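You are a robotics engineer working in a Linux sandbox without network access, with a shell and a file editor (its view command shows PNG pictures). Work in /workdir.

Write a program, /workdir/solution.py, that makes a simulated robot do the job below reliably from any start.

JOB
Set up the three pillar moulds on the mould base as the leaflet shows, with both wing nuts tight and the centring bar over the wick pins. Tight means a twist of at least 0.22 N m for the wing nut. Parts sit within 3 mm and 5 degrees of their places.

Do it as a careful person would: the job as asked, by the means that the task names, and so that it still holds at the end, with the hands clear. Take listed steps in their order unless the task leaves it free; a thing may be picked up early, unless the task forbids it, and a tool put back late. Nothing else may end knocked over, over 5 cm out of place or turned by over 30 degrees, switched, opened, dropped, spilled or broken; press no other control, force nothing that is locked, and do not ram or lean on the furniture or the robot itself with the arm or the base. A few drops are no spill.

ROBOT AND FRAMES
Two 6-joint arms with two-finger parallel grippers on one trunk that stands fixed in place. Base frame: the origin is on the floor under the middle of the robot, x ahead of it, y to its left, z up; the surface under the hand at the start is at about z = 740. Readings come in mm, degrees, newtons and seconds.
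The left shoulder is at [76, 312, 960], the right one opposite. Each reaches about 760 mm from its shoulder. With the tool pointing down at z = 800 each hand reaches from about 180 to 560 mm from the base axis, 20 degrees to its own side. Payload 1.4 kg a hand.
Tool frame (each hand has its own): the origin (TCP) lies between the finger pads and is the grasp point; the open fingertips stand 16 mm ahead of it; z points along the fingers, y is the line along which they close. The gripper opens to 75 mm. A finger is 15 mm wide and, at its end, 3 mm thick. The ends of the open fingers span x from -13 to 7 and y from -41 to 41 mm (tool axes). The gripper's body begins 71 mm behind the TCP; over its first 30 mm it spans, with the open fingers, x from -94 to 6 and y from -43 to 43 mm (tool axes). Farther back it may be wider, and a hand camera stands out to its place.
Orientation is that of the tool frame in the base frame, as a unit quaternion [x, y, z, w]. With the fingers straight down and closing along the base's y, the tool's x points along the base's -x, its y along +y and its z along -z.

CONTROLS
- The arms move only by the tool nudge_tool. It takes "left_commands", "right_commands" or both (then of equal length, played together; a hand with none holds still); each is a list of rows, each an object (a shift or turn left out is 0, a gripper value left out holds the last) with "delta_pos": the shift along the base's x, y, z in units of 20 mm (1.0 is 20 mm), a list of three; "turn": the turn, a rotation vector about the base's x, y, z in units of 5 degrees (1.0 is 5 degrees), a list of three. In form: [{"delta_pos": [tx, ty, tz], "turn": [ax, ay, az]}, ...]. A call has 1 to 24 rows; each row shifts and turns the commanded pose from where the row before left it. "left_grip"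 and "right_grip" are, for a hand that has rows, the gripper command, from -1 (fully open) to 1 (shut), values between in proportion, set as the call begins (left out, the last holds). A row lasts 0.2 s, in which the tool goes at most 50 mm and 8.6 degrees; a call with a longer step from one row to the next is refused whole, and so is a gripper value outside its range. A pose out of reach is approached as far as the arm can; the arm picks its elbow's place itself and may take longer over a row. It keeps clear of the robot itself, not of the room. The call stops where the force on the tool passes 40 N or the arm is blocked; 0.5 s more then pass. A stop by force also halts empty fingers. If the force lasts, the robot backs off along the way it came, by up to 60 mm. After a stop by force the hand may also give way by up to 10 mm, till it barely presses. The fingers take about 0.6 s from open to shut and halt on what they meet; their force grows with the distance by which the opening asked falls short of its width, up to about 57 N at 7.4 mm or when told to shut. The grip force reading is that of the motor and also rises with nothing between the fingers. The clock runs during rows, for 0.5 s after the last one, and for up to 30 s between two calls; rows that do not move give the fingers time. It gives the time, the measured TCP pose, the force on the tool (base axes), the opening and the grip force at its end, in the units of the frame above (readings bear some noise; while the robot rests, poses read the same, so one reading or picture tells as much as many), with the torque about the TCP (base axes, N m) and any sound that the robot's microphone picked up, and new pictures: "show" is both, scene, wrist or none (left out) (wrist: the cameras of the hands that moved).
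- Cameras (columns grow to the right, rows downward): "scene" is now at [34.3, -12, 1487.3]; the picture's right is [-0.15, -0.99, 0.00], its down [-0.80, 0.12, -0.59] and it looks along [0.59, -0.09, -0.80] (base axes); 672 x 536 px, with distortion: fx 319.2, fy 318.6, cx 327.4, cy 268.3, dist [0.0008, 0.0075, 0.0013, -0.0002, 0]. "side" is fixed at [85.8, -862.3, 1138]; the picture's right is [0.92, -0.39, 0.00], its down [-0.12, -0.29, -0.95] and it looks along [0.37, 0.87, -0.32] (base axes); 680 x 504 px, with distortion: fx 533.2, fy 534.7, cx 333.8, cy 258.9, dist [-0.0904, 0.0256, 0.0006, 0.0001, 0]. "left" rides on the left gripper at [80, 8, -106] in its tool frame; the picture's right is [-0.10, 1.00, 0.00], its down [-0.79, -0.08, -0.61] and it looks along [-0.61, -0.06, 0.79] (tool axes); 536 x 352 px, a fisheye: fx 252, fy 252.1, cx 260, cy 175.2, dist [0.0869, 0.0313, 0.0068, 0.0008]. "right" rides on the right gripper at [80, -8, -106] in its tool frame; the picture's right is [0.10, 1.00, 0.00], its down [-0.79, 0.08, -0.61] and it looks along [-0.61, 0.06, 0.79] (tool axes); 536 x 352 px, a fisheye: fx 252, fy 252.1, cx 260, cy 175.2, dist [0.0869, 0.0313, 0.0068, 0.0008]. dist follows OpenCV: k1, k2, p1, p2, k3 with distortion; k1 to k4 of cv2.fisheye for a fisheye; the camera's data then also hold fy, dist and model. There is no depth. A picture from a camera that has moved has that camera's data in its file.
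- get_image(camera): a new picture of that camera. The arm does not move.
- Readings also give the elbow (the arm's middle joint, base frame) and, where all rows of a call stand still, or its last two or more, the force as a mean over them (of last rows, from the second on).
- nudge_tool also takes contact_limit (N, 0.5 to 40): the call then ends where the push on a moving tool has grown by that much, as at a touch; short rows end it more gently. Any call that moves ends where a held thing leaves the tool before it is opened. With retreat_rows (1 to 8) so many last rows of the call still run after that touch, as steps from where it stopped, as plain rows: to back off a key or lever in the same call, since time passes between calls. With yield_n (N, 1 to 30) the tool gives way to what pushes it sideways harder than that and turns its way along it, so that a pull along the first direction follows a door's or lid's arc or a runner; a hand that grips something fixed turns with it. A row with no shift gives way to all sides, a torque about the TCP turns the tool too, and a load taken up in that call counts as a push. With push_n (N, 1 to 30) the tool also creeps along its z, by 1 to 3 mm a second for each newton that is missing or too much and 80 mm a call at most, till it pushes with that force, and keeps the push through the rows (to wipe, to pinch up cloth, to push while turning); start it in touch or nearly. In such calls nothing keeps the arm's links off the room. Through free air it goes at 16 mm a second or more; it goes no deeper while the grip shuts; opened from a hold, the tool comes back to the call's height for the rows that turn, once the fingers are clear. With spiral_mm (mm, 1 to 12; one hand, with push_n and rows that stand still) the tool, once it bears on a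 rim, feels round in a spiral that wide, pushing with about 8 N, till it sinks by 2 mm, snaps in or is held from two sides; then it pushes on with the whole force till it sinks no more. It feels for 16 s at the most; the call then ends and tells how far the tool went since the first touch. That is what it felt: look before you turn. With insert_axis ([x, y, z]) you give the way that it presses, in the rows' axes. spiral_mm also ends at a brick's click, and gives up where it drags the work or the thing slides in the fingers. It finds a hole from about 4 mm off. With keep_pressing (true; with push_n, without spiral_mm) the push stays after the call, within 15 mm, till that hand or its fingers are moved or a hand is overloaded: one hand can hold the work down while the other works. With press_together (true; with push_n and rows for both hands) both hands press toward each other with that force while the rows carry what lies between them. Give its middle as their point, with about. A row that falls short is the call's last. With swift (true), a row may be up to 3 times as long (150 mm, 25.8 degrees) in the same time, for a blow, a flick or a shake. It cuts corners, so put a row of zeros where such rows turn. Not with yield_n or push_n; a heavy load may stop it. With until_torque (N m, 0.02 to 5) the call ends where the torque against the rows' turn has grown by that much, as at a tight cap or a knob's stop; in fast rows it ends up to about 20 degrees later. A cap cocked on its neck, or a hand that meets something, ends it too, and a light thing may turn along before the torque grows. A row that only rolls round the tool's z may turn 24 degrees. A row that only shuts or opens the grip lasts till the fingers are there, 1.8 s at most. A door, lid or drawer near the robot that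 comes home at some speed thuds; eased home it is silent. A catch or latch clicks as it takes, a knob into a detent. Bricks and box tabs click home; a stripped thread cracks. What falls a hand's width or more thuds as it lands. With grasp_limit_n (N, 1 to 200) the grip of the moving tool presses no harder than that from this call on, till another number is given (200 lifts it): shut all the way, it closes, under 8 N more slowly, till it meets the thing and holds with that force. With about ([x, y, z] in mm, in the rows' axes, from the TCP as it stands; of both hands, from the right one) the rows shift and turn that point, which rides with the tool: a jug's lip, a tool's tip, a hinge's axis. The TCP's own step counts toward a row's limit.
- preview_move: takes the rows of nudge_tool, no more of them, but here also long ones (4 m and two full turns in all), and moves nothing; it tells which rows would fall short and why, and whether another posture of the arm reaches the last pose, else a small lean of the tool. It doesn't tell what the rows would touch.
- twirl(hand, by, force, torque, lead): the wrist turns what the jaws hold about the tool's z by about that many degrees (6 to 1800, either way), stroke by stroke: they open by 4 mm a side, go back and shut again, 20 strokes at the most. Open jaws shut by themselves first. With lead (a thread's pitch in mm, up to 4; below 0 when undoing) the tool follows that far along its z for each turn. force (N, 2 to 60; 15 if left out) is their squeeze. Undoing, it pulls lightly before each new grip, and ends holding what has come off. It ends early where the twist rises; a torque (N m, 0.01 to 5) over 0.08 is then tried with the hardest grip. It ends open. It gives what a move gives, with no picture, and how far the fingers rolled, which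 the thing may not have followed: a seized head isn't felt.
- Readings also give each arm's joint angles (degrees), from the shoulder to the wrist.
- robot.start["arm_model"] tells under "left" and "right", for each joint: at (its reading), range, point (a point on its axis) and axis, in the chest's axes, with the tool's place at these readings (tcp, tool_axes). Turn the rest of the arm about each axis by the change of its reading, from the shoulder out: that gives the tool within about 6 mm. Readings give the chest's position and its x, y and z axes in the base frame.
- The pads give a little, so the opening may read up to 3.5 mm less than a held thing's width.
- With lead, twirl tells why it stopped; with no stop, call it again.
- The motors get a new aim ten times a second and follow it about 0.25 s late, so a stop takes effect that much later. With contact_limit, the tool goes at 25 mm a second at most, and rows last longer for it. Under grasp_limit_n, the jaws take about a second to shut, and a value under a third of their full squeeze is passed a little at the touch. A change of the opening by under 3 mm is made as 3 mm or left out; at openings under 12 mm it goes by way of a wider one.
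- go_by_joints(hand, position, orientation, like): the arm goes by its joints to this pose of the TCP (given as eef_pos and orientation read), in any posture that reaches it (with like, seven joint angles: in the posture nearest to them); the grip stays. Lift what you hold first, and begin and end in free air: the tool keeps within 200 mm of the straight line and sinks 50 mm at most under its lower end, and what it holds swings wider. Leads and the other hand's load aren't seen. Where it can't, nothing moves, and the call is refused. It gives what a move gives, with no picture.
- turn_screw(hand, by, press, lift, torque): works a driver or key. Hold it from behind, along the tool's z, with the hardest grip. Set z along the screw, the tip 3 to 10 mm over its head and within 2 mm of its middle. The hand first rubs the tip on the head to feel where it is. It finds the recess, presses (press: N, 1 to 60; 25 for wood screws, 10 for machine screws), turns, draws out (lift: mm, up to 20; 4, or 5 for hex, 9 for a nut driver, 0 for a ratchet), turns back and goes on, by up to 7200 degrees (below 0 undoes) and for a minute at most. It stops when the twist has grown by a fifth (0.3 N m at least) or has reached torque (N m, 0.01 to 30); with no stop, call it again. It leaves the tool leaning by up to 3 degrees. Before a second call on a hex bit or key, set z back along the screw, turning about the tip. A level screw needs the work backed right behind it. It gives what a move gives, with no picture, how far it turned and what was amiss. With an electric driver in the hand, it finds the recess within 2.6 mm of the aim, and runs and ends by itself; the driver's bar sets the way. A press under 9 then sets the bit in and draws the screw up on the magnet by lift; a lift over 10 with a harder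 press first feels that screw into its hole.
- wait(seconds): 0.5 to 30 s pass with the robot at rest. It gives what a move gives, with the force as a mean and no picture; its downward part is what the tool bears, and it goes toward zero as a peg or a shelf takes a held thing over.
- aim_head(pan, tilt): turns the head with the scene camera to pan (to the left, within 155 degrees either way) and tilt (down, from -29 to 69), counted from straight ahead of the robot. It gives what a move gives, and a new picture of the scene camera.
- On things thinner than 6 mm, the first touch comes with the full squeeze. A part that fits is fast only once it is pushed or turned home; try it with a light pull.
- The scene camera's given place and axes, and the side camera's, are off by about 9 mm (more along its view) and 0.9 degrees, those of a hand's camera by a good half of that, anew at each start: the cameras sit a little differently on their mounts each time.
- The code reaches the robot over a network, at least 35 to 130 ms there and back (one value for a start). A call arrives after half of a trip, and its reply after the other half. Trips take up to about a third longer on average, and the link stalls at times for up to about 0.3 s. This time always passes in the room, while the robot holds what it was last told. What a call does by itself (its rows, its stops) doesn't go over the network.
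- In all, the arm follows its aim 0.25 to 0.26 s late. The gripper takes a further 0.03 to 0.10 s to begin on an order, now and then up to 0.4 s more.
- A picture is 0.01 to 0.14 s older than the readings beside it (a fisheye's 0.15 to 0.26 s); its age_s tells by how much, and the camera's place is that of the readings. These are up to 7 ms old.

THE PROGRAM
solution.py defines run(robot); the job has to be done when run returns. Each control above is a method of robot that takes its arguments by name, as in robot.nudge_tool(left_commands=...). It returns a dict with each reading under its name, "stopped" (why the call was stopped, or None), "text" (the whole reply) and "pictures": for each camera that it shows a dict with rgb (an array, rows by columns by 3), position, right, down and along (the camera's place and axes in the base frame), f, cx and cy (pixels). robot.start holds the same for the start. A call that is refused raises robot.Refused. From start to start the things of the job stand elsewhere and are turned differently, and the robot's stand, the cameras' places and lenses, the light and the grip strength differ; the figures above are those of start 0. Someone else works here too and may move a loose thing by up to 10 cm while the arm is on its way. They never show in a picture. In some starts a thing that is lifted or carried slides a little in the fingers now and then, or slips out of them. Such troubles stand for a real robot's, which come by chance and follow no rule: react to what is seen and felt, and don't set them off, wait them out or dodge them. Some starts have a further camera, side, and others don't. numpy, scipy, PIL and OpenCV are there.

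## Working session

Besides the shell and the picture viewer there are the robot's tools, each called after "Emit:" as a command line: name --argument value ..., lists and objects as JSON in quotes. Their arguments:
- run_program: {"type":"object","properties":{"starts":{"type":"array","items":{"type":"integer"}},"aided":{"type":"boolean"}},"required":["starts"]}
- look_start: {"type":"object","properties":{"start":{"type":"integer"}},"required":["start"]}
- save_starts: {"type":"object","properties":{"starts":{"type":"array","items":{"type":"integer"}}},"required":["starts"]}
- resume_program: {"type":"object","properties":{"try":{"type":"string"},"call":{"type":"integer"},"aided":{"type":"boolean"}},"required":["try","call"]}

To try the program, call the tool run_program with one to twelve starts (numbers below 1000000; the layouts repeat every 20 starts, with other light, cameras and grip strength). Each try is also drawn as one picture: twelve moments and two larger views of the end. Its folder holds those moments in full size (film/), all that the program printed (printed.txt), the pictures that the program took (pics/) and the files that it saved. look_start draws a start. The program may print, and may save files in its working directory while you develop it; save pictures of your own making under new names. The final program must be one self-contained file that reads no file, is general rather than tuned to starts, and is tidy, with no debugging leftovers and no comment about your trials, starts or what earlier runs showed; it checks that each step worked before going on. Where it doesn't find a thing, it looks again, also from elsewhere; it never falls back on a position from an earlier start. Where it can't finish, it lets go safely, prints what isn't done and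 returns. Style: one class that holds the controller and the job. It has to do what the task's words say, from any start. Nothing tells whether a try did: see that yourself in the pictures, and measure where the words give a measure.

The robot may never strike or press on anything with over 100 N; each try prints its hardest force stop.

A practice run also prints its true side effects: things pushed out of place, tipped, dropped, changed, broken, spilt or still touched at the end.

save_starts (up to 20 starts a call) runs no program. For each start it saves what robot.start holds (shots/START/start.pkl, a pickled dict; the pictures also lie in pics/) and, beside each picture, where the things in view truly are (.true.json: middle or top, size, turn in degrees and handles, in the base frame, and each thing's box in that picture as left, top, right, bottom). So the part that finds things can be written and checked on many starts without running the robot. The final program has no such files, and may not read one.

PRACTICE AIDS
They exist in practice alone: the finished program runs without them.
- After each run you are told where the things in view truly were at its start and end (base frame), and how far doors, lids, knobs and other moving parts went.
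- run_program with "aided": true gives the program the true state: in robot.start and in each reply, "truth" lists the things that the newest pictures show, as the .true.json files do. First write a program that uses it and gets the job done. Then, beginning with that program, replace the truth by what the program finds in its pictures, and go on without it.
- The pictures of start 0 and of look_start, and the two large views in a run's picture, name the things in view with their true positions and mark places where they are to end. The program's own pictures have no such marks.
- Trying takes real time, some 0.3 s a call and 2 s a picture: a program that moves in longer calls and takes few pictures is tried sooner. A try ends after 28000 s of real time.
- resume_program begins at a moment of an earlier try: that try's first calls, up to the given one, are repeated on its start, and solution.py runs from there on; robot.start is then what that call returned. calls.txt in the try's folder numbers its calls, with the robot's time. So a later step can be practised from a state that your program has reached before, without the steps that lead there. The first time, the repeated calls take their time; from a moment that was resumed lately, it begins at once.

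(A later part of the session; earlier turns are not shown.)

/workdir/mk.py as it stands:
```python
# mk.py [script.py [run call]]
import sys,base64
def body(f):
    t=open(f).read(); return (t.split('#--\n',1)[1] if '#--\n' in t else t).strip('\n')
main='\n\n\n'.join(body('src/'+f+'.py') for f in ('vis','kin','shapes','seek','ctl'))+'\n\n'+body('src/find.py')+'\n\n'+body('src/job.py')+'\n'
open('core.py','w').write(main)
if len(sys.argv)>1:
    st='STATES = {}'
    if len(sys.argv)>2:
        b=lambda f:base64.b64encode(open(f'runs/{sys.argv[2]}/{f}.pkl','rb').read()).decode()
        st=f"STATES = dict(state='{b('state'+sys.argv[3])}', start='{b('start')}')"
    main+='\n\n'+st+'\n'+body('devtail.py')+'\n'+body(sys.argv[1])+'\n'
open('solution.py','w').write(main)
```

Emit:
run_program --starts '[2,6,13,16,17,103,105,107,109,110,112,111]' --aided true

```text
start 2: the program ran to its end; ended at 2185 s after 1303 calls; force stops 0; side effects: none; picture: runs/046_start2/film.png
truly, at the start (base frame, mm): mould base middle [405.0, -63.0, 798.0], turned 175.0 degrees; small seal middle [604.0, 41.0, 753.0], turned 16.0 degrees; wick pin middle [579.0, 220.0, 814.0], turned -97.0 degrees; small mould tube middle [410.0, 168.0, 789.0], turned 95.0 degrees; medium seal middle [486.0, 59.0, 755.0], turned 59.0 degrees; wick pin middle [571.0, 151.0, 814.0], turned -97.0 degrees; medium mould tube middle [526.0, 252.0, 789.0], turned -80.0 degrees; large seal middle [417.0, 268.0, 755.0], turned 134.0 degrees; wick pin middle [562.0, 82.0, 814.0], turned -97.0 degrees; large mould tube middle [528.0, 168.0, 789.0], turned -113.0 degrees; clamp plate middle [463.0, -415.0, 761.0], turned 1.0 degrees; centring bar middle [463.0, -561.0, 751.0], turned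 87.0 degrees; wing nut middle [405.0, -272.0, 749.0], turned 4.0 degrees; wing nut middle [538.0, -348.0, 755.0], turned -99.0 degrees; black bag middle [190.0, 766.0, 949.0], its own corners [[58.0, 570.0, 948.0], [321.0, 570.0, 951.0], [321.0, 970.0, 948.0], [58.0, 970.0, 948.0]], 100% lying open; candle pack middle [-90.0, 660.0, 989.0], turned 1.0 degrees
truly, at the end (base frame, mm): mould base middle [405.0, -63.0, 798.0], turned 175.0 degrees; small seal middle [465.0, -68.0, 766.0], turned -48.0 degrees; wick pin middle [344.0, -58.0, 808.0], turned -147.0 degrees; small mould tube middle [465.0, -68.0, 803.0], turned 89.0 degrees; medium seal middle [404.0, -63.0, 765.0], turned 59.0 degrees; wick pin middle [404.0, -63.0, 808.0], turned -158.0 degrees; medium mould tube middle [404.0, -62.0, 803.0], turned -99.0 degrees; large seal middle [345.0, -58.0, 765.0], turned 100.0 degrees; wick pin middle [465.0, -68.0, 808.0], turned -109.0 degrees; large mould tube middle [345.0, -58.0, 803.0], turned -102.0 degrees; clamp plate middle [405.0, -63.0, 846.0], turned 175.0 degrees; centring bar middle [404.0, -63.0, 855.0], turned 175.0 degrees; wing nut middle [510.0, -72.0, 859.0], turned -101.0 degrees; wing nut middle [299.0, -54.0, 859.0], turned 121.0 degrees; clamp board middle [463.0, -389.0, 749.0], turned -89.0 degrees; seal board middle [479.0, 163.0, 755.0], turned -97.0 degrees
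small seal: it is not where it was
The moulds are set up.
calls 1303 real 3789 cpu 143

start 6: the program ran to its end; ended at 2543 s after 1594 calls; force stops 0; side effects: none; picture: runs/046_start6/film.png
truly, at the start (base frame, mm): mould base middle [517.0, -85.0, 798.0], turned 100.0 degrees; small seal middle [383.0, 153.0, 752.0], turned -20.0 degrees; wick pin middle [599.0, 289.0, 814.0], turned -82.0 degrees; small mould tube middle [532.0, 152.0, 789.0], turned 14.0 degrees; medium seal middle [456.0, 126.0, 755.0], turned -82.0 degrees; wick pin middle [609.0, 220.0, 814.0], turned -82.0 degrees; medium mould tube middle [514.0, 302.0, 789.0], turned 91.0 degrees; large seal middle [388.0, 251.0, 755.0], turned -114.0 degrees; wick pin middle [617.0, 151.0, 814.0], turned -82.0 degrees; large mould tube middle [560.0, 218.0, 789.0], turned -63.0 degrees; clamp plate middle [494.0, -367.0, 761.0], turned 1.0 degrees; centring bar middle [480.0, -490.0, 751.0], turned 34.0 degrees; wing nut middle [377.0, -303.0, 755.0], turned -64.0 degrees; wing nut middle [367.0, -249.0, 754.0], turned -165.0 degrees; black bag middle [240.0, 815.0, 949.0], its own corners [[108.0, 620.0, 948.0], [372.0, 620.0, 951.0], [372.0, 1020.0, 948.0], [108.0, 1020.0, 948.0]], 100% lying open; candle pack middle [-40.0, 710.0, 989.0], turned 1.0 degrees
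truly, at the end (base frame, mm): mould base middle [517.0, -85.0, 798.0], turned 100.0 degrees; small seal middle [528.0, -144.0, 765.0], turned -165.0 degrees; wick pin middle [507.0, -25.0, 808.0], turned -152.0 degrees; small mould tube middle [528.0, -144.0, 803.0], turned -13.0 degrees; medium seal middle [517.0, -85.0, 765.0], turned -154.0 degrees; wick pin middle [517.0, -84.0, 808.0], turned -85.0 degrees; medium mould tube middle [517.0, -85.0, 803.0], turned 71.0 degrees; large seal middle [507.0, -25.0, 765.0], turned -79.0 degrees; wick pin middle [528.0, -144.0, 808.0], turned -116.0 degrees; large mould tube middle [507.0, -26.0, 803.0], turned -79.0 degrees; clamp plate middle [516.0, -85.0, 846.0], turned 100.0 degrees; centring bar middle [517.0, -84.0, 855.0], turned 100.0 degrees; wing nut middle [499.0, 20.0, 859.0], turned 75.0 degrees; wing nut middle [535.0, -189.0, 859.0], turned 78.0 degrees; seal board middle [518.0, 209.0, 755.0], turned -82.0 degrees
wing nut: something is in the way
The moulds are set up.
calls 1594 real 4655 cpu 153

start 13: the program ran to its end; ended at 2106 s after 1199 calls; force stops 1, the hardest at 40 N; side effects: none; picture: runs/046_start13/film.png
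truly, at the start (base frame, mm): mould base middle [326.0, -75.0, 798.0], turned 59.0 degrees; small seal middle [311.0, 320.0, 755.0], turned -93.0 degrees; wick pin middle [450.0, 307.0, 814.0], turned -87.0 degrees; small mould tube middle [551.0, 276.0, 757.0], turned 93.0 degrees; medium seal middle [244.0, 215.0, 755.0], turned -126.0 degrees; wick pin middle [454.0, 238.0, 814.0], turned -87.0 degrees; medium mould tube middle [399.0, 291.0, 789.0], turned -170.0 degrees; large seal middle [238.0, 299.0, 755.0], turned 114.0 degrees; wick pin middle [457.0, 168.0, 814.0], turned -87.0 degrees; large mould tube middle [359.0, 156.0, 789.0], turned 180.0 degrees; clamp plate middle [360.0, -371.0, 761.0], turned 0.0 degrees; centring bar middle [309.0, -486.0, 751.0], turned 28.0 degrees; wing nut middle [259.0, -278.0, 755.0], turned -28.0 degrees; wing nut middle [429.0, -224.0, 748.0], turned -167.0 degrees; black bag middle [90.0, 816.0, 949.0], its own corners [[-42.0, 620.0, 948.0], [221.0, 620.0, 951.0], [221.0, 1020.0, 948.0], [-42.0, 1020.0, 948.0]], 100% lying open; clamp board middle [360.0, -345.0, 749.0], turned -90.0 degrees
truly, at the end (base frame, mm): mould base middle [326.0, -75.0, 798.0], turned 59.0 degrees; small seal middle [296.0, -126.0, 765.0], turned -159.0 degrees; wick pin middle [358.0, -24.0, 808.0], turned -151.0 degrees; small mould tube middle [295.0, -126.0, 803.0], turned 54.0 degrees; medium seal middle [327.0, -76.0, 765.0], turned -109.0 degrees; wick pin middle [327.0, -75.0, 808.0], turned -153.0 degrees; medium mould tube middle [326.0, -75.0, 803.0], turned 113.0 degrees; large seal middle [358.0, -24.0, 765.0], turned -16.0 degrees; wick pin middle [295.0, -125.0, 808.0], turned -100.0 degrees; large mould tube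 middle [357.0, -23.0, 803.0], turned 118.0 degrees; clamp plate middle [326.0, -75.0, 846.0], turned 58.0 degrees; centring bar middle [327.0, -74.0, 855.0], turned 58.0 degrees; wing nut middle [271.0, -166.0, 859.0], turned -80.0 degrees; wing nut middle [382.0, 15.0, 859.0], turned -68.0 degrees; seal board middle [362.0, 234.0, 755.0], turned -87.0 degrees; clamp board middle [360.0, -345.0, 749.0], turned -90.0 degrees
The moulds are set up.
calls 1199 real 3466 cpu 140

start 16: the program ran to its end; ended at 2207 s after 1258 calls; force stops 0; side effects: none; picture: runs/046_start16/film.png
truly, at the start (base frame, mm): mould base middle [351.0, -32.0, 798.0], turned 103.0 degrees; small seal middle [276.0, 212.0, 754.0], turned 89.0 degrees; wick pin middle [501.0, 324.0, 814.0], turned -90.0 degrees; small mould tube middle [458.0, 410.0, 757.0], turned -177.0 degrees; medium seal middle [276.0, 147.0, 754.0], turned -78.0 degrees; wick pin middle [501.0, 254.0, 814.0], turned -90.0 degrees; medium mould tube middle [407.0, 193.0, 789.0], turned -15.0 degrees; large seal middle [305.0, 370.0, 754.0], turned 118.0 degrees; wick pin middle [501.0, 185.0, 814.0], turned -90.0 degrees; large mould tube middle [605.0, 313.0, 765.0], turned 85.0 degrees; clamp plate middle [410.0, -321.0, 761.0], turned 0.0 degrees; centring bar middle [346.0, -445.0, 746.0], turned 25.0 degrees; wing nut middle [491.0, -243.0, 755.0], turned 65.0 degrees; wing nut middle [483.0, -175.0, 750.0], turned -131.0 degrees; seal board middle [410.0, 255.0, 755.0], turned -90.0 degrees; clamp board middle [410.0, -295.0, 749.0], turned -90.0 degrees
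truly, at the end (base frame, mm): mould base middle [351.0, -32.0, 798.0], turned 103.0 degrees; small seal middle [365.0, -90.0, 766.0], turned 155.0 degrees; wick pin middle [339.0, 26.0, 808.0], turned -172.0 degrees; small mould tube middle [365.0, -91.0, 803.0], turned 49.0 degrees; medium seal middle [351.0, -32.0, 765.0], turned -3.0 degrees; wick pin middle [352.0, -32.0, 808.0], turned -118.0 degrees; medium mould tube middle [351.0, -32.0, 803.0], turned -34.0 degrees; large seal middle [339.0, 26.0, 765.0], turned 43.0 degrees; wick pin middle [364.0, -91.0, 808.0], turned -89.0 degrees; large mould tube middle [339.0, 26.0, 803.0], turned 159.0 degrees; clamp plate middle [351.0, -33.0, 846.0], turned 102.0 degrees; centring bar middle [352.0, -32.0, 855.0], turned 102.0 degrees; wing nut middle [374.0, -136.0, 859.0], turned 107.0 degrees; wing nut middle [328.0, 71.0, 859.0], turned -62.0 degrees; seal board middle [410.0, 255.0, 755.0], turned -90.0 degrees; clamp board middle [410.0, -295.0, 749.0], turned -90.0 degrees
The moulds are set up.
calls 1258 real 3606 cpu 159

start 17: the program ran to its end; ended at 2579 s after 1517 calls; force stops 0; side effects: none; picture: runs/046_start17/film.png
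truly, at the start (base frame, mm): mould base middle [481.0, -36.0, 798.0], turned 20.0 degrees; small seal middle [387.0, 225.0, 755.0], turned -68.0 degrees; wick pin middle [551.0, 316.0, 814.0], turned -88.0 degrees; small mould tube middle [503.0, 196.0, 789.0], turned -27.0 degrees; medium seal middle [605.0, 178.0, 753.0], turned 86.0 degrees; wick pin middle [553.0, 247.0, 814.0], turned -88.0 degrees; medium mould tube middle [465.0, 272.0, 789.0], turned -100.0 degrees; large seal middle [387.0, 314.0, 755.0], turned -88.0 degrees; wick pin middle [555.0, 177.0, 814.0], turned -88.0 degrees; large mould tube middle [351.0, 84.0, 765.0], turned -9.0 degrees; clamp plate middle [460.0, -321.0, 761.0], turned 0.0 degrees; centring bar middle [415.0, -473.0, 746.0], turned -131.0 degrees; wing nut middle [407.0, -190.0, 755.0], turned -51.0 degrees; wing nut middle [353.0, -214.0, 755.0], turned 85.0 degrees; clamp board middle [460.0, -295.0, 749.0], turned -90.0 degrees; black bag middle [190.0, 865.0, 949.0], its own corners [[58.0, 670.0, 948.0], [322.0, 670.0, 951.0], [322.0, 1070.0, 948.0], [58.0, 1070.0, 948.0]], 100% lying open
truly, at the end (base frame, mm): mould base middle [480.0, -31.0, 798.0], turned 23.0 degrees; small seal middle [425.0, -55.0, 765.0], turned -90.0 degrees; wick pin middle [536.0, -8.0, 808.0], turned -111.0 degrees; small mould tube middle [425.0, -54.0, 803.0], turned -27.0 degrees; medium seal middle [480.0, -32.0, 765.0], turned -6.0 degrees; wick pin middle [481.0, -32.0, 808.0], turned -111.0 degrees; medium mould tube middle [480.0, -32.0, 803.0], turned -46.0 degrees; large seal middle [536.0, -8.0, 765.0], turned -74.0 degrees; wick pin middle [425.0, -55.0, 808.0], turned -103.0 degrees; large mould tube middle [535.0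, -8.0, 803.0], turned -98.0 degrees; clamp plate middle [481.0, -31.0, 846.0], turned 23.0 degrees; centring bar middle [481.0, -31.0, 855.0], turned -157.0 degrees; wing nut middle [578.0, 9.0, 859.0], turned -7.0 degrees; wing nut middle [382.0, -72.0, 859.0], turned 122.0 degrees; seal board middle [462.0, 245.0, 755.0], turned -88.0 degrees; clamp board middle [460.0, -295.0, 749.0], turned -90.0 degrees
small seal: it is not where it was
small seal: things are not where they were
wing nut: it slipped out of the fingers
The moulds are set up.
calls 1517 real 4915 cpu 151

start 103: the program ran to its end; ended at 2384 s after 1445 calls; force stops 0; side effects: none; picture: runs/046_start103/film.png
truly, at the start (base frame, mm): mould base middle [484.0, -177.0, 798.0], turned 148.0 degrees; small seal middle [423.0, 101.0, 755.0], turned -7.0 degrees; wick pin middle [607.0, 179.0, 814.0], turned -86.0 degrees; small mould tube middle [481.0, 79.0, 789.0], turned -6.0 degrees; medium seal middle [478.0, 5.0, 755.0], turned -159.0 degrees; wick pin middle [612.0, 109.0, 814.0], turned -86.0 degrees; medium mould tube middle [553.0, 270.0, 761.0], turned -3.0 degrees; large seal middle [387.0, 195.0, 755.0], turned -50.0 degrees; wick pin middle [616.0, 40.0, 814.0], turned -86.0 degrees; large mould tube middle [571.0, 123.0, 789.0], turned 7.0 degrees; clamp plate middle [510.0, -471.0, 761.0], turned 0.0 degrees; centring bar middle [516.0, -635.0, 746.0], turned 30.0 degrees; wing nut middle [396.0, -319.0, 746.0], turned -158.0 degrees; wing nut middle [456.0, -396.0, 755.0], turned 33.0 degrees; seal board middle [521.0, 104.0, 755.0], turned -86.0 degrees
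truly, at the end (base frame, mm): mould base middle [484.0, -177.0, 798.0], turned 148.0 degrees; small seal middle [536.0, -208.0, 766.0], turned -36.0 degrees; wick pin middle [433.0, -146.0, 808.0], turned -113.0 degrees; small mould tube middle [535.0, -209.0, 803.0], turned -1.0 degrees; medium seal middle [485.0, -177.0, 765.0], turned -165.0 degrees; wick pin middle [485.0, -177.0, 808.0], turned -82.0 degrees; medium mould tube middle [484.0, -177.0, 803.0], turned -149.0 degrees; large seal middle [433.0, -146.0, 765.0], turned -53.0 degrees; wick pin middle [536.0, -209.0, 808.0], turned -66.0 degrees; large mould tube middle [432.0, -145.0, 803.0], turned -51.0 degrees; clamp plate middle [484.0, -178.0, 846.0], turned 148.0 degrees; centring bar middle [485.0, -177.0, 855.0], turned -32.0 degrees; wing nut middle [394.0, -122.0, 859.0], turned 119.0 degrees; wing nut middle [575.0, -233.0, 859.0], turned 44.0 degrees; candle pack middle [-40.0, 610.0, 989.0], turned 1.0 degrees; black bag middle [240.0, 716.0, 949.0], its own corners [[108.0, 520.0, 948.0], [371.0, 520.0, 951.0], [371.0, 920.0, 948.0], [108.0, 920.0, 948.0]], 100% lying open
The moulds are set up.
calls 1445 real 4009 cpu 143

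start 105: the program ran to its end; ended at 2223 s after 1335 calls; force stops 0; side effects: none; picture: runs/046_start105/film.png
truly, at the start (base frame, mm): mould base middle [396.0, -34.0, 798.0], turned 171.0 degrees; small seal middle [269.0, 131.0, 752.0], turned -115.0 degrees; wick pin middle [507.0, 269.0, 814.0], turned -91.0 degrees; small mould tube middle [582.0, 165.0, 777.0], turned 180.0 degrees; medium seal middle [407.0, 88.0, 754.0], turned -89.0 degrees; wick pin middle [506.0, 199.0, 814.0], turned -91.0 degrees; medium mould tube middle [462.0, 263.0, 789.0], turned 99.0 degrees; large seal middle [353.0, 329.0, 752.0], turned -178.0 degrees; wick pin middle [503.0, 129.0, 814.0], turned -91.0 degrees; large mould tube middle [290.0, 210.0, 789.0], turned 174.0 degrees; clamp plate middle [410.0, -371.0, 761.0], turned 0.0 degrees; centring bar middle [419.0, -509.0, 751.0], turned -107.0 degrees; wing nut middle [393.0, -303.0, 755.0], turned -48.0 degrees; wing nut middle [558.0, -260.0, 750.0], turned -87.0 degrees; seal board middle [414.0, 202.0, 755.0], turned -91.0 degrees; clamp board middle [410.0, -345.0, 749.0], turned -90.0 degrees
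truly, at the end (base frame, mm): mould base middle [396.0, -34.0, 798.0], turned 171.0 degrees; small seal middle [455.0, -44.0, 765.0], turned 15.0 degrees; wick pin middle [337.0, -24.0, 808.0], turned -109.0 degrees; small mould tube middle [456.0, -44.0, 803.0], turned 78.0 degrees; medium seal middle [396.0, -34.0, 765.0], turned -78.0 degrees; wick pin middle [396.0, -34.0, 808.0], turned -132.0 degrees; medium mould tube middle [396.0, -34.0, 803.0], turned 53.0 degrees; large seal middle [337.0, -24.0, 765.0], turned 63.0 degrees; wick pin middle [455.0, -45.0, 808.0], turned -123.0 degrees; large mould tube middle [337.0, -24.0, 803.0], turned -121.0 degrees; clamp plate middle [396.0, -35.0, 846.0], turned 170.0 degrees; centring bar middle [395.0, -34.0, 855.0], turned -10.0 degrees; wing nut middle [500.0, -52.0, 859.0], turned 75.0 degrees; wing nut middle [291.0, -17.0, 859.0], turned -43.0 degrees; seal board middle [414.0, 202.0, 755.0], turned -91.0 degrees; clamp board middle [410.0, -345.0, 749.0], turned -90.0 degrees
The moulds are set up.
calls 1335 real 3989 cpu 135

start 107: the program ran to its end; ended at 2051 s after 1203 calls; force stops 0; side effects: none; picture: runs/046_start107/film.png
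truly, at the start (base frame, mm): mould base middle [376.0, -114.0, 798.0], turned -149.0 degrees; small seal middle [497.0, 216.0, 753.0], turned -98.0 degrees; wick pin middle [451.0, 224.0, 814.0], turned -90.0 degrees; small mould tube middle [279.0, -17.0, 757.0], turned -180.0 degrees; medium seal middle [498.0, 91.0, 753.0], turned -96.0 degrees; wick pin middle [451.0, 154.0, 814.0], turned -90.0 degrees; medium mould tube middle [376.0, 334.0, 761.0], turned 176.0 degrees; large seal middle [281.0, 152.0, 755.0], turned 91.0 degrees; wick pin middle [451.0, 85.0, 814.0], turned -90.0 degrees; large mould tube middle [367.0, 195.0, 789.0], turned 89.0 degrees; clamp plate middle [360.0, -421.0, 761.0], turned 0.0 degrees; centring bar middle [404.0, -539.0, 752.0], turned 94.0 degrees; wing nut middle [287.0, -341.0, 755.0], turned -5.0 degrees; wing nut middle [406.0, -290.0, 755.0], turned 45.0 degrees; seal board middle [360.0, 155.0, 755.0], turned -90.0 degrees; clamp board middle [360.0, -395.0, 749.0], turned -90.0 degrees
truly, at the end (base frame, mm): mould base middle [376.0, -114.0, 798.0], turned -149.0 degrees; small seal middle [428.0, -83.0, 765.0], turned -156.0 degrees; wick pin middle [428.0, -83.0, 808.0], turned -98.0 degrees; small mould tube middle [428.0, -82.0, 803.0], turned -49.0 degrees; medium seal middle [376.0, -114.0, 765.0], turned -60.0 degrees; wick pin middle [376.0, -114.0, 808.0], turned -104.0 degrees; medium mould tube middle [376.0, -114.0, 803.0], turned -51.0 degrees; large seal middle [325.0, -145.0, 765.0], turned 167.0 degrees; wick pin middle [325.0, -145.0, 808.0], turned -105.0 degrees; large mould tube middle [325.0, -145.0, 803.0], turned -13.0 degrees; clamp plate middle [376.0, -114.0, 846.0], turned -149.0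 degrees; centring bar middle [376.0, -114.0, 855.0], turned -149.0 degrees; wing nut middle [285.0, -169.0, 859.0], turned 107.0 degrees; wing nut middle [467.0, -59.0, 859.0], turned 94.0 degrees; clamp board middle [360.0, -395.0, 749.0], turned -90.0 degrees; seal board middle [359.0, 154.0, 755.0], turned -90.0 degrees
wing nut: the fingers did not close on it
The moulds are set up.
calls 1203 real 3590 cpu 137

start 109: the program did not end by itself; ended at 237 s after 130 calls; force stops 0; side effects: none; picture: runs/046_start109/film.png
truly, at the start (base frame, mm): mould base middle [441.0, -280.0, 798.0], turned -178.0 degrees; small seal middle [323.0, 9.0, 753.0], turned 71.0 degrees; wick pin middle [551.0, 124.0, 814.0], turned -90.0 degrees; small mould tube middle [578.0, 215.0, 757.0], turned -7.0 degrees; medium seal middle [355.0, -60.0, 754.0], turned -3.0 degrees; wick pin middle [551.0, 54.0, 814.0], turned -90.0 degrees; medium mould tube middle [483.0, 161.0, 789.0], turned 13.0 degrees; large seal middle [367.0, 164.0, 755.0], turned -46.0 degrees; wick pin middle [551.0, -15.0, 814.0], turned -90.0 degrees; large mould tube middle [459.0, 57.0, 789.0], turned 24.0 degrees; clamp plate middle [460.0, -521.0, 761.0], turned 0.0 degrees; centring bar middle [420.0, -662.0, 756.0], turned 105.0 degrees; wing nut middle [319.0, -454.0, 748.0], turned -63.0 degrees; wing nut middle [367.0, -390.0, 754.0], turned 105.0 degrees; black bag middle [190.0, 666.0, 949.0], its own corners [[58.0, 470.0, 948.0], [321.0, 470.0, 951.0], [321.0, 870.0, 948.0], [58.0, 870.0, 948.0]], 100% lying open; candle pack middle [-90.0, 560.0, 989.0], turned 1.0 degrees
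truly, at the end (base frame, mm): mould base middle [441.0, -280.0, 798.0], turned -178.0 degrees; small seal middle [323.0, 9.0, 753.0], turned 71.0 degrees; wick pin middle [551.0, 124.0, 814.0], turned -90.0 degrees; small mould tube middle [578.0, 215.0, 757.0], turned -7.0 degrees; medium seal middle [355.0, -60.0, 754.0], turned -3.0 degrees; wick pin middle [551.0, 54.0, 814.0], turned -90.0 degrees; medium mould tube middle [483.0, 161.0, 789.0], turned 13.0 degrees; large seal middle [367.0, 164.0, 755.0], turned -46.0 degrees; wick pin middle [551.0, -15.0, 814.0], turned -90.0 degrees; large mould tube middle [459.0, 57.0, 789.0], turned 24.0 degrees; clamp plate middle [460.0, -521.0, 761.0], turned 0.0 degrees; centring bar middle [420.0, -662.0, 756.0], turned 105.0 degrees; wing nut middle [319.0, -454.0, 748.0], turned -63.0 degrees; wing nut middle [367.0, -390.0, 754.0], turned 105.0 degrees; clamp board middle [460.0, -495.0, 749.0], turned -90.0 degrees; candle pack middle [-90.0, 559.0, 973.0], turned -1.0 degrees

start 110: the program ran to its end; ended at 2231 s after 1293 calls; force stops 1, the hardest at 40 N; side effects: none; picture: runs/046_start110/film.png
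truly, at the start (base frame, mm): mould base middle [478.0, -157.0, 798.0], turned -70.0 degrees; small seal middle [447.0, 160.0, 755.0], turned 77.0 degrees; wick pin middle [601.0, 174.0, 814.0], turned -90.0 degrees; small mould tube middle [480.0, 94.0, 789.0], turned -143.0 degrees; medium seal middle [366.0, 184.0, 752.0], turned -101.0 degrees; wick pin middle [601.0, 104.0, 814.0], turned -90.0 degrees; medium mould tube middle [466.0, 272.0, 761.0], turned -177.0 degrees; large seal middle [368.0, 105.0, 753.0], turned -13.0 degrees; wick pin middle [601.0, 35.0, 814.0], turned -90.0 degrees; large mould tube middle [698.0, 77.0, 765.0], turned 87.0 degrees; clamp plate middle [510.0, -471.0, 761.0], turned 0.0 degrees; centring bar middle [448.0, -604.0, 746.0], turned 153.0 degrees; wing nut middle [493.0, -350.0, 755.0], turned -150.0 degrees; wing nut middle [614.0, -534.0, 755.0], turned -110.0 degrees; black bag middle [240.0, 716.0, 949.0], its own corners [[108.0, 520.0, 948.0], [371.0, 520.0, 951.0], [371.0, 920.0, 948.0], [108.0, 920.0, 948.0]], 100% lying open; clamp board middle [510.0, -445.0, 749.0], turned -90.0 degrees
truly, at the end (base frame, mm): mould base middle [478.0, -157.0, 798.0], turned -70.0 degrees; small seal middle [458.0, -101.0, 766.0], turned 72.0 degrees; wick pin middle [458.0, -101.0, 808.0], turned -147.0 degrees; small mould tube middle [457.0, -101.0, 803.0], turned -171.0 degrees; medium seal middle [478.0, -157.0, 765.0], turned 159.0 degrees; wick pin middle [478.0, -157.0, 808.0], turned -115.0 degrees; medium mould tube middle [479.0, -156.0, 803.0], turned 36.0 degrees; large seal middle [498.0, -213.0, 765.0], turned -157.0 degrees; wick pin middle [498.0, -214.0, 808.0], turned -168.0 degrees; large mould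 tube middle [498.0, -212.0, 803.0], turned 133.0 degrees; clamp plate middle [478.0, -157.0, 846.0], turned -70.0 degrees; centring bar middle [478.0, -157.0, 855.0], turned -70.0 degrees; wing nut middle [442.0, -57.0, 859.0], turned 117.0 degrees; wing nut middle [514.0, -257.0, 859.0], turned 90.0 degrees; black bag middle [240.0, 716.0, 949.0], its own corners [[108.0, 520.0, 948.0], [371.0, 520.0, 951.0], [371.0, 920.0, 948.0], [108.0, 920.0, 948.0]], 100% lying open
The moulds are set up.
calls 1293 real 3663 cpu 144

start 112: the program ran to its end; ended at 2466 s after 1457 calls; force stops 0; side effects: none; picture: runs/046_start112/film.png
truly, at the start (base frame, mm): mould base middle [482.0, -173.0, 798.0], turned 16.0 degrees; small seal middle [448.0, 230.0, 752.0], turned 133.0 degrees; wick pin middle [557.0, 169.0, 814.0], turned -93.0 degrees; small mould tube middle [414.0, 108.0, 789.0], turned 171.0 degrees; medium seal middle [331.0, 67.0, 755.0], turned 146.0 degrees; wick pin middle [553.0, 99.0, 814.0], turned -93.0 degrees; medium mould tube middle [665.0, 138.0, 761.0], turned 103.0 degrees; large seal middle [364.0, 193.0, 755.0], turned 38.0 degrees; wick pin middle [548.0, 30.0, 814.0], turned -93.0 degrees; large mould tube middle [474.0, 103.0, 789.0], turned -93.0 degrees; clamp plate middle [460.0, -471.0, 761.0], turned 0.0 degrees; centring bar middle [420.0, -614.0, 746.0], turned -161.0 degrees; wing nut middle [372.0, -347.0, 755.0], turned -79.0 degrees; wing nut middle [604.0, -365.0, 746.0], turned -78.0 degrees; black bag middle [190.0, 716.0, 949.0], its own corners [[58.0, 520.0, 948.0], [321.0, 520.0, 951.0], [321.0, 920.0, 948.0], [58.0, 920.0, 948.0]], 100% lying open; seal board middle [462.0, 105.0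, 755.0], turned -93.0 degrees
truly, at the end (base frame, mm): mould base middle [482.0, -174.0, 798.0], turned 15.0 degrees; small seal middle [424.0, -189.0, 765.0], turned 33.0 degrees; wick pin middle [539.0, -157.0, 808.0], turned -138.0 degrees; small mould tube middle [424.0, -190.0, 803.0], turned 152.0 degrees; medium seal middle [482.0, -174.0, 765.0], turned 101.0 degrees; wick pin middle [482.0, -173.0, 808.0], turned -88.0 degrees; medium mould tube middle [481.0, -174.0, 803.0], turned 162.0 degrees; large seal middle [539.0, -157.0, 765.0], turned -66.0 degrees; wick pin middle [423.0, -189.0, 808.0], turned -166.0 degrees; large mould tube middle [539.0, -157.0, 803.0], turned -82.0 degrees; clamp plate middle [482.0, -173.0, 846.0], turned 15.0 degrees; centring bar middle [482.0, -173.0, 855.0], turned -165.0 degrees; wing nut middle [379.0, -201.0, 859.0], turned -78.0 degrees; wing nut middle [584.0, -146.0, 859.0], turned -127.0 degrees; black bag middle [190.0, 716.0, 949.0], its own corners [[58.0, 520.0, 948.0], [321.0, 520.0, 951.0], [321.0, 920.0, 948.0], [58.0, 920.0, 948.0]], 100% lying open; clamp board middle [457.0, -445.0, 749.0], turned -89.0 degrees
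small seal: things are not where they were
wing nut: the fingers did not close on it
The moulds are set up.
calls 1457 real 4436 cpu 141

start 111: the program ran to its end; ended at 2385 s after 1448 calls; force stops 0; side effects: none; picture: runs/046_start111/film.png
truly, at the start (base frame, mm): mould base middle [427.0, -111.0, 798.0], turned 159.0 degrees; small seal middle [605.0, 146.0, 752.0], turned 25.0 degrees; wick pin middle [551.0, 274.0, 814.0], turned -90.0 degrees; small mould tube middle [647.0, 216.0, 757.0], turned -88.0 degrees; medium seal middle [342.0, 80.0, 752.0], turned -52.0 degrees; wick pin middle [551.0, 204.0, 814.0], turned -90.0 degrees; medium mould tube middle [447.0, 45.0, 761.0], turned -177.0 degrees; large seal middle [370.0, 275.0, 755.0], turned -114.0 degrees; wick pin middle [550.0, 135.0, 814.0], turned -90.0 degrees; large mould tube middle [477.0, 162.0, 789.0], turned 95.0 degrees; clamp plate middle [460.0, -371.0, 761.0], turned 0.0 degrees; centring bar middle [366.0, -447.0, 760.0], turned -178.0 degrees; wing nut middle [404.0, -253.0, 755.0], turned 99.0 degrees; wing nut middle [555.0, -282.0, 755.0], turned -161.0 degrees; black bag middle [190.0, 816.0, 949.0], its own corners [[58.0, 620.0, 948.0], [321.0, 620.0, 951.0], [321.0, 1020.0, 948.0], [58.0, 1020.0, 948.0]], 100% lying open; clamp board middle [460.0, -345.0, 749.0], turned -90.0 degrees
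truly, at the end (base frame, mm): mould base middle [428.0, -111.0, 798.0], turned 159.0 degrees; small seal middle [484.0, -132.0, 765.0], turned -46.0 degrees; wick pin middle [371.0, -90.0, 808.0], turned -117.0 degrees; small mould tube middle [483.0, -133.0, 803.0], turned 9.0 degrees; medium seal middle [428.0, -111.0, 765.0], turned -51.0 degrees; wick pin middle [428.0, -112.0, 808.0], turned -107.0 degrees; medium mould tube middle [428.0, -112.0, 803.0], turned -105.0 degrees; large seal middle [372.0, -91.0, 765.0], turned -160.0 degrees; wick pin middle [484.0, -133.0, 808.0], turned -87.0 degrees; large mould tube middle [372.0, -90.0, 803.0], turned 68.0 degrees; clamp plate middle [428.0, -112.0, 846.0], turned 160.0 degrees; centring bar middle [427.0, -112.0, 855.0], turned 160.0 degrees; wing nut middle [527.0, -148.0, 859.0], turned 69.0 degrees; wing nut middle [328.0, -74.0, 859.0], turned 124.0 degrees; seal board middle [460.0, 205.0, 755.0], turned -90.0 degrees; clamp board middle [461.0, -345.0, 749.0], turned -90.0 degrees
large seal: things are not where they were
The moulds are set up.
calls 1448 real 4065 cpu 159
```

```bash
cd /workdir; ls runs/046_start109 runs/046_start109/pics | head -30; cat runs/046_start109/printed.txt | tail; tail -5 runs/046_start109/calls.txt; free -m; dmesg 2>/dev/null | tail -5
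```

```text
runs/046_start109:
calls.txt
film
film.png
log.txt
pics
printed.txt
solution.py
start.pkl
state99.pkl

runs/046_start109/pics:
000_left.json
000_left.png
000_right.json
000_right.png
000_scene.json
000_scene.png
000_side.json
000_side.png
005_scene.json
005_scene.png
009_left.json
009_left.png
013_left.json
013_left.png
016_left.json
016_left.png
020_left.json
020_left.png
126 233.9 s wait
127 234.0 s get_image
128 236.3 s nudge_tool
129 237.4 s wait
130 237.4 s get_image
               total        used        free      shared  buff/cache   available
Mem:            3984         275        3768          13         130        3709
Swap:              0           0           0
```

```bash
cd /workdir && python mk.py && wc -l solution.py && ls runs | tail -15 && free -m
```

```text
1834 solution.py
045_start4
045_start6
045_start8
046_start103
046_start105
046_start107
046_start109
046_start110
046_start111
046_start112
046_start13
046_start16
046_start17
046_start2
046_start6
               total        used        free      shared  buff/cache   available
Mem:            3984         283        3755          13         138        3700
Swap:              0           0           0
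```

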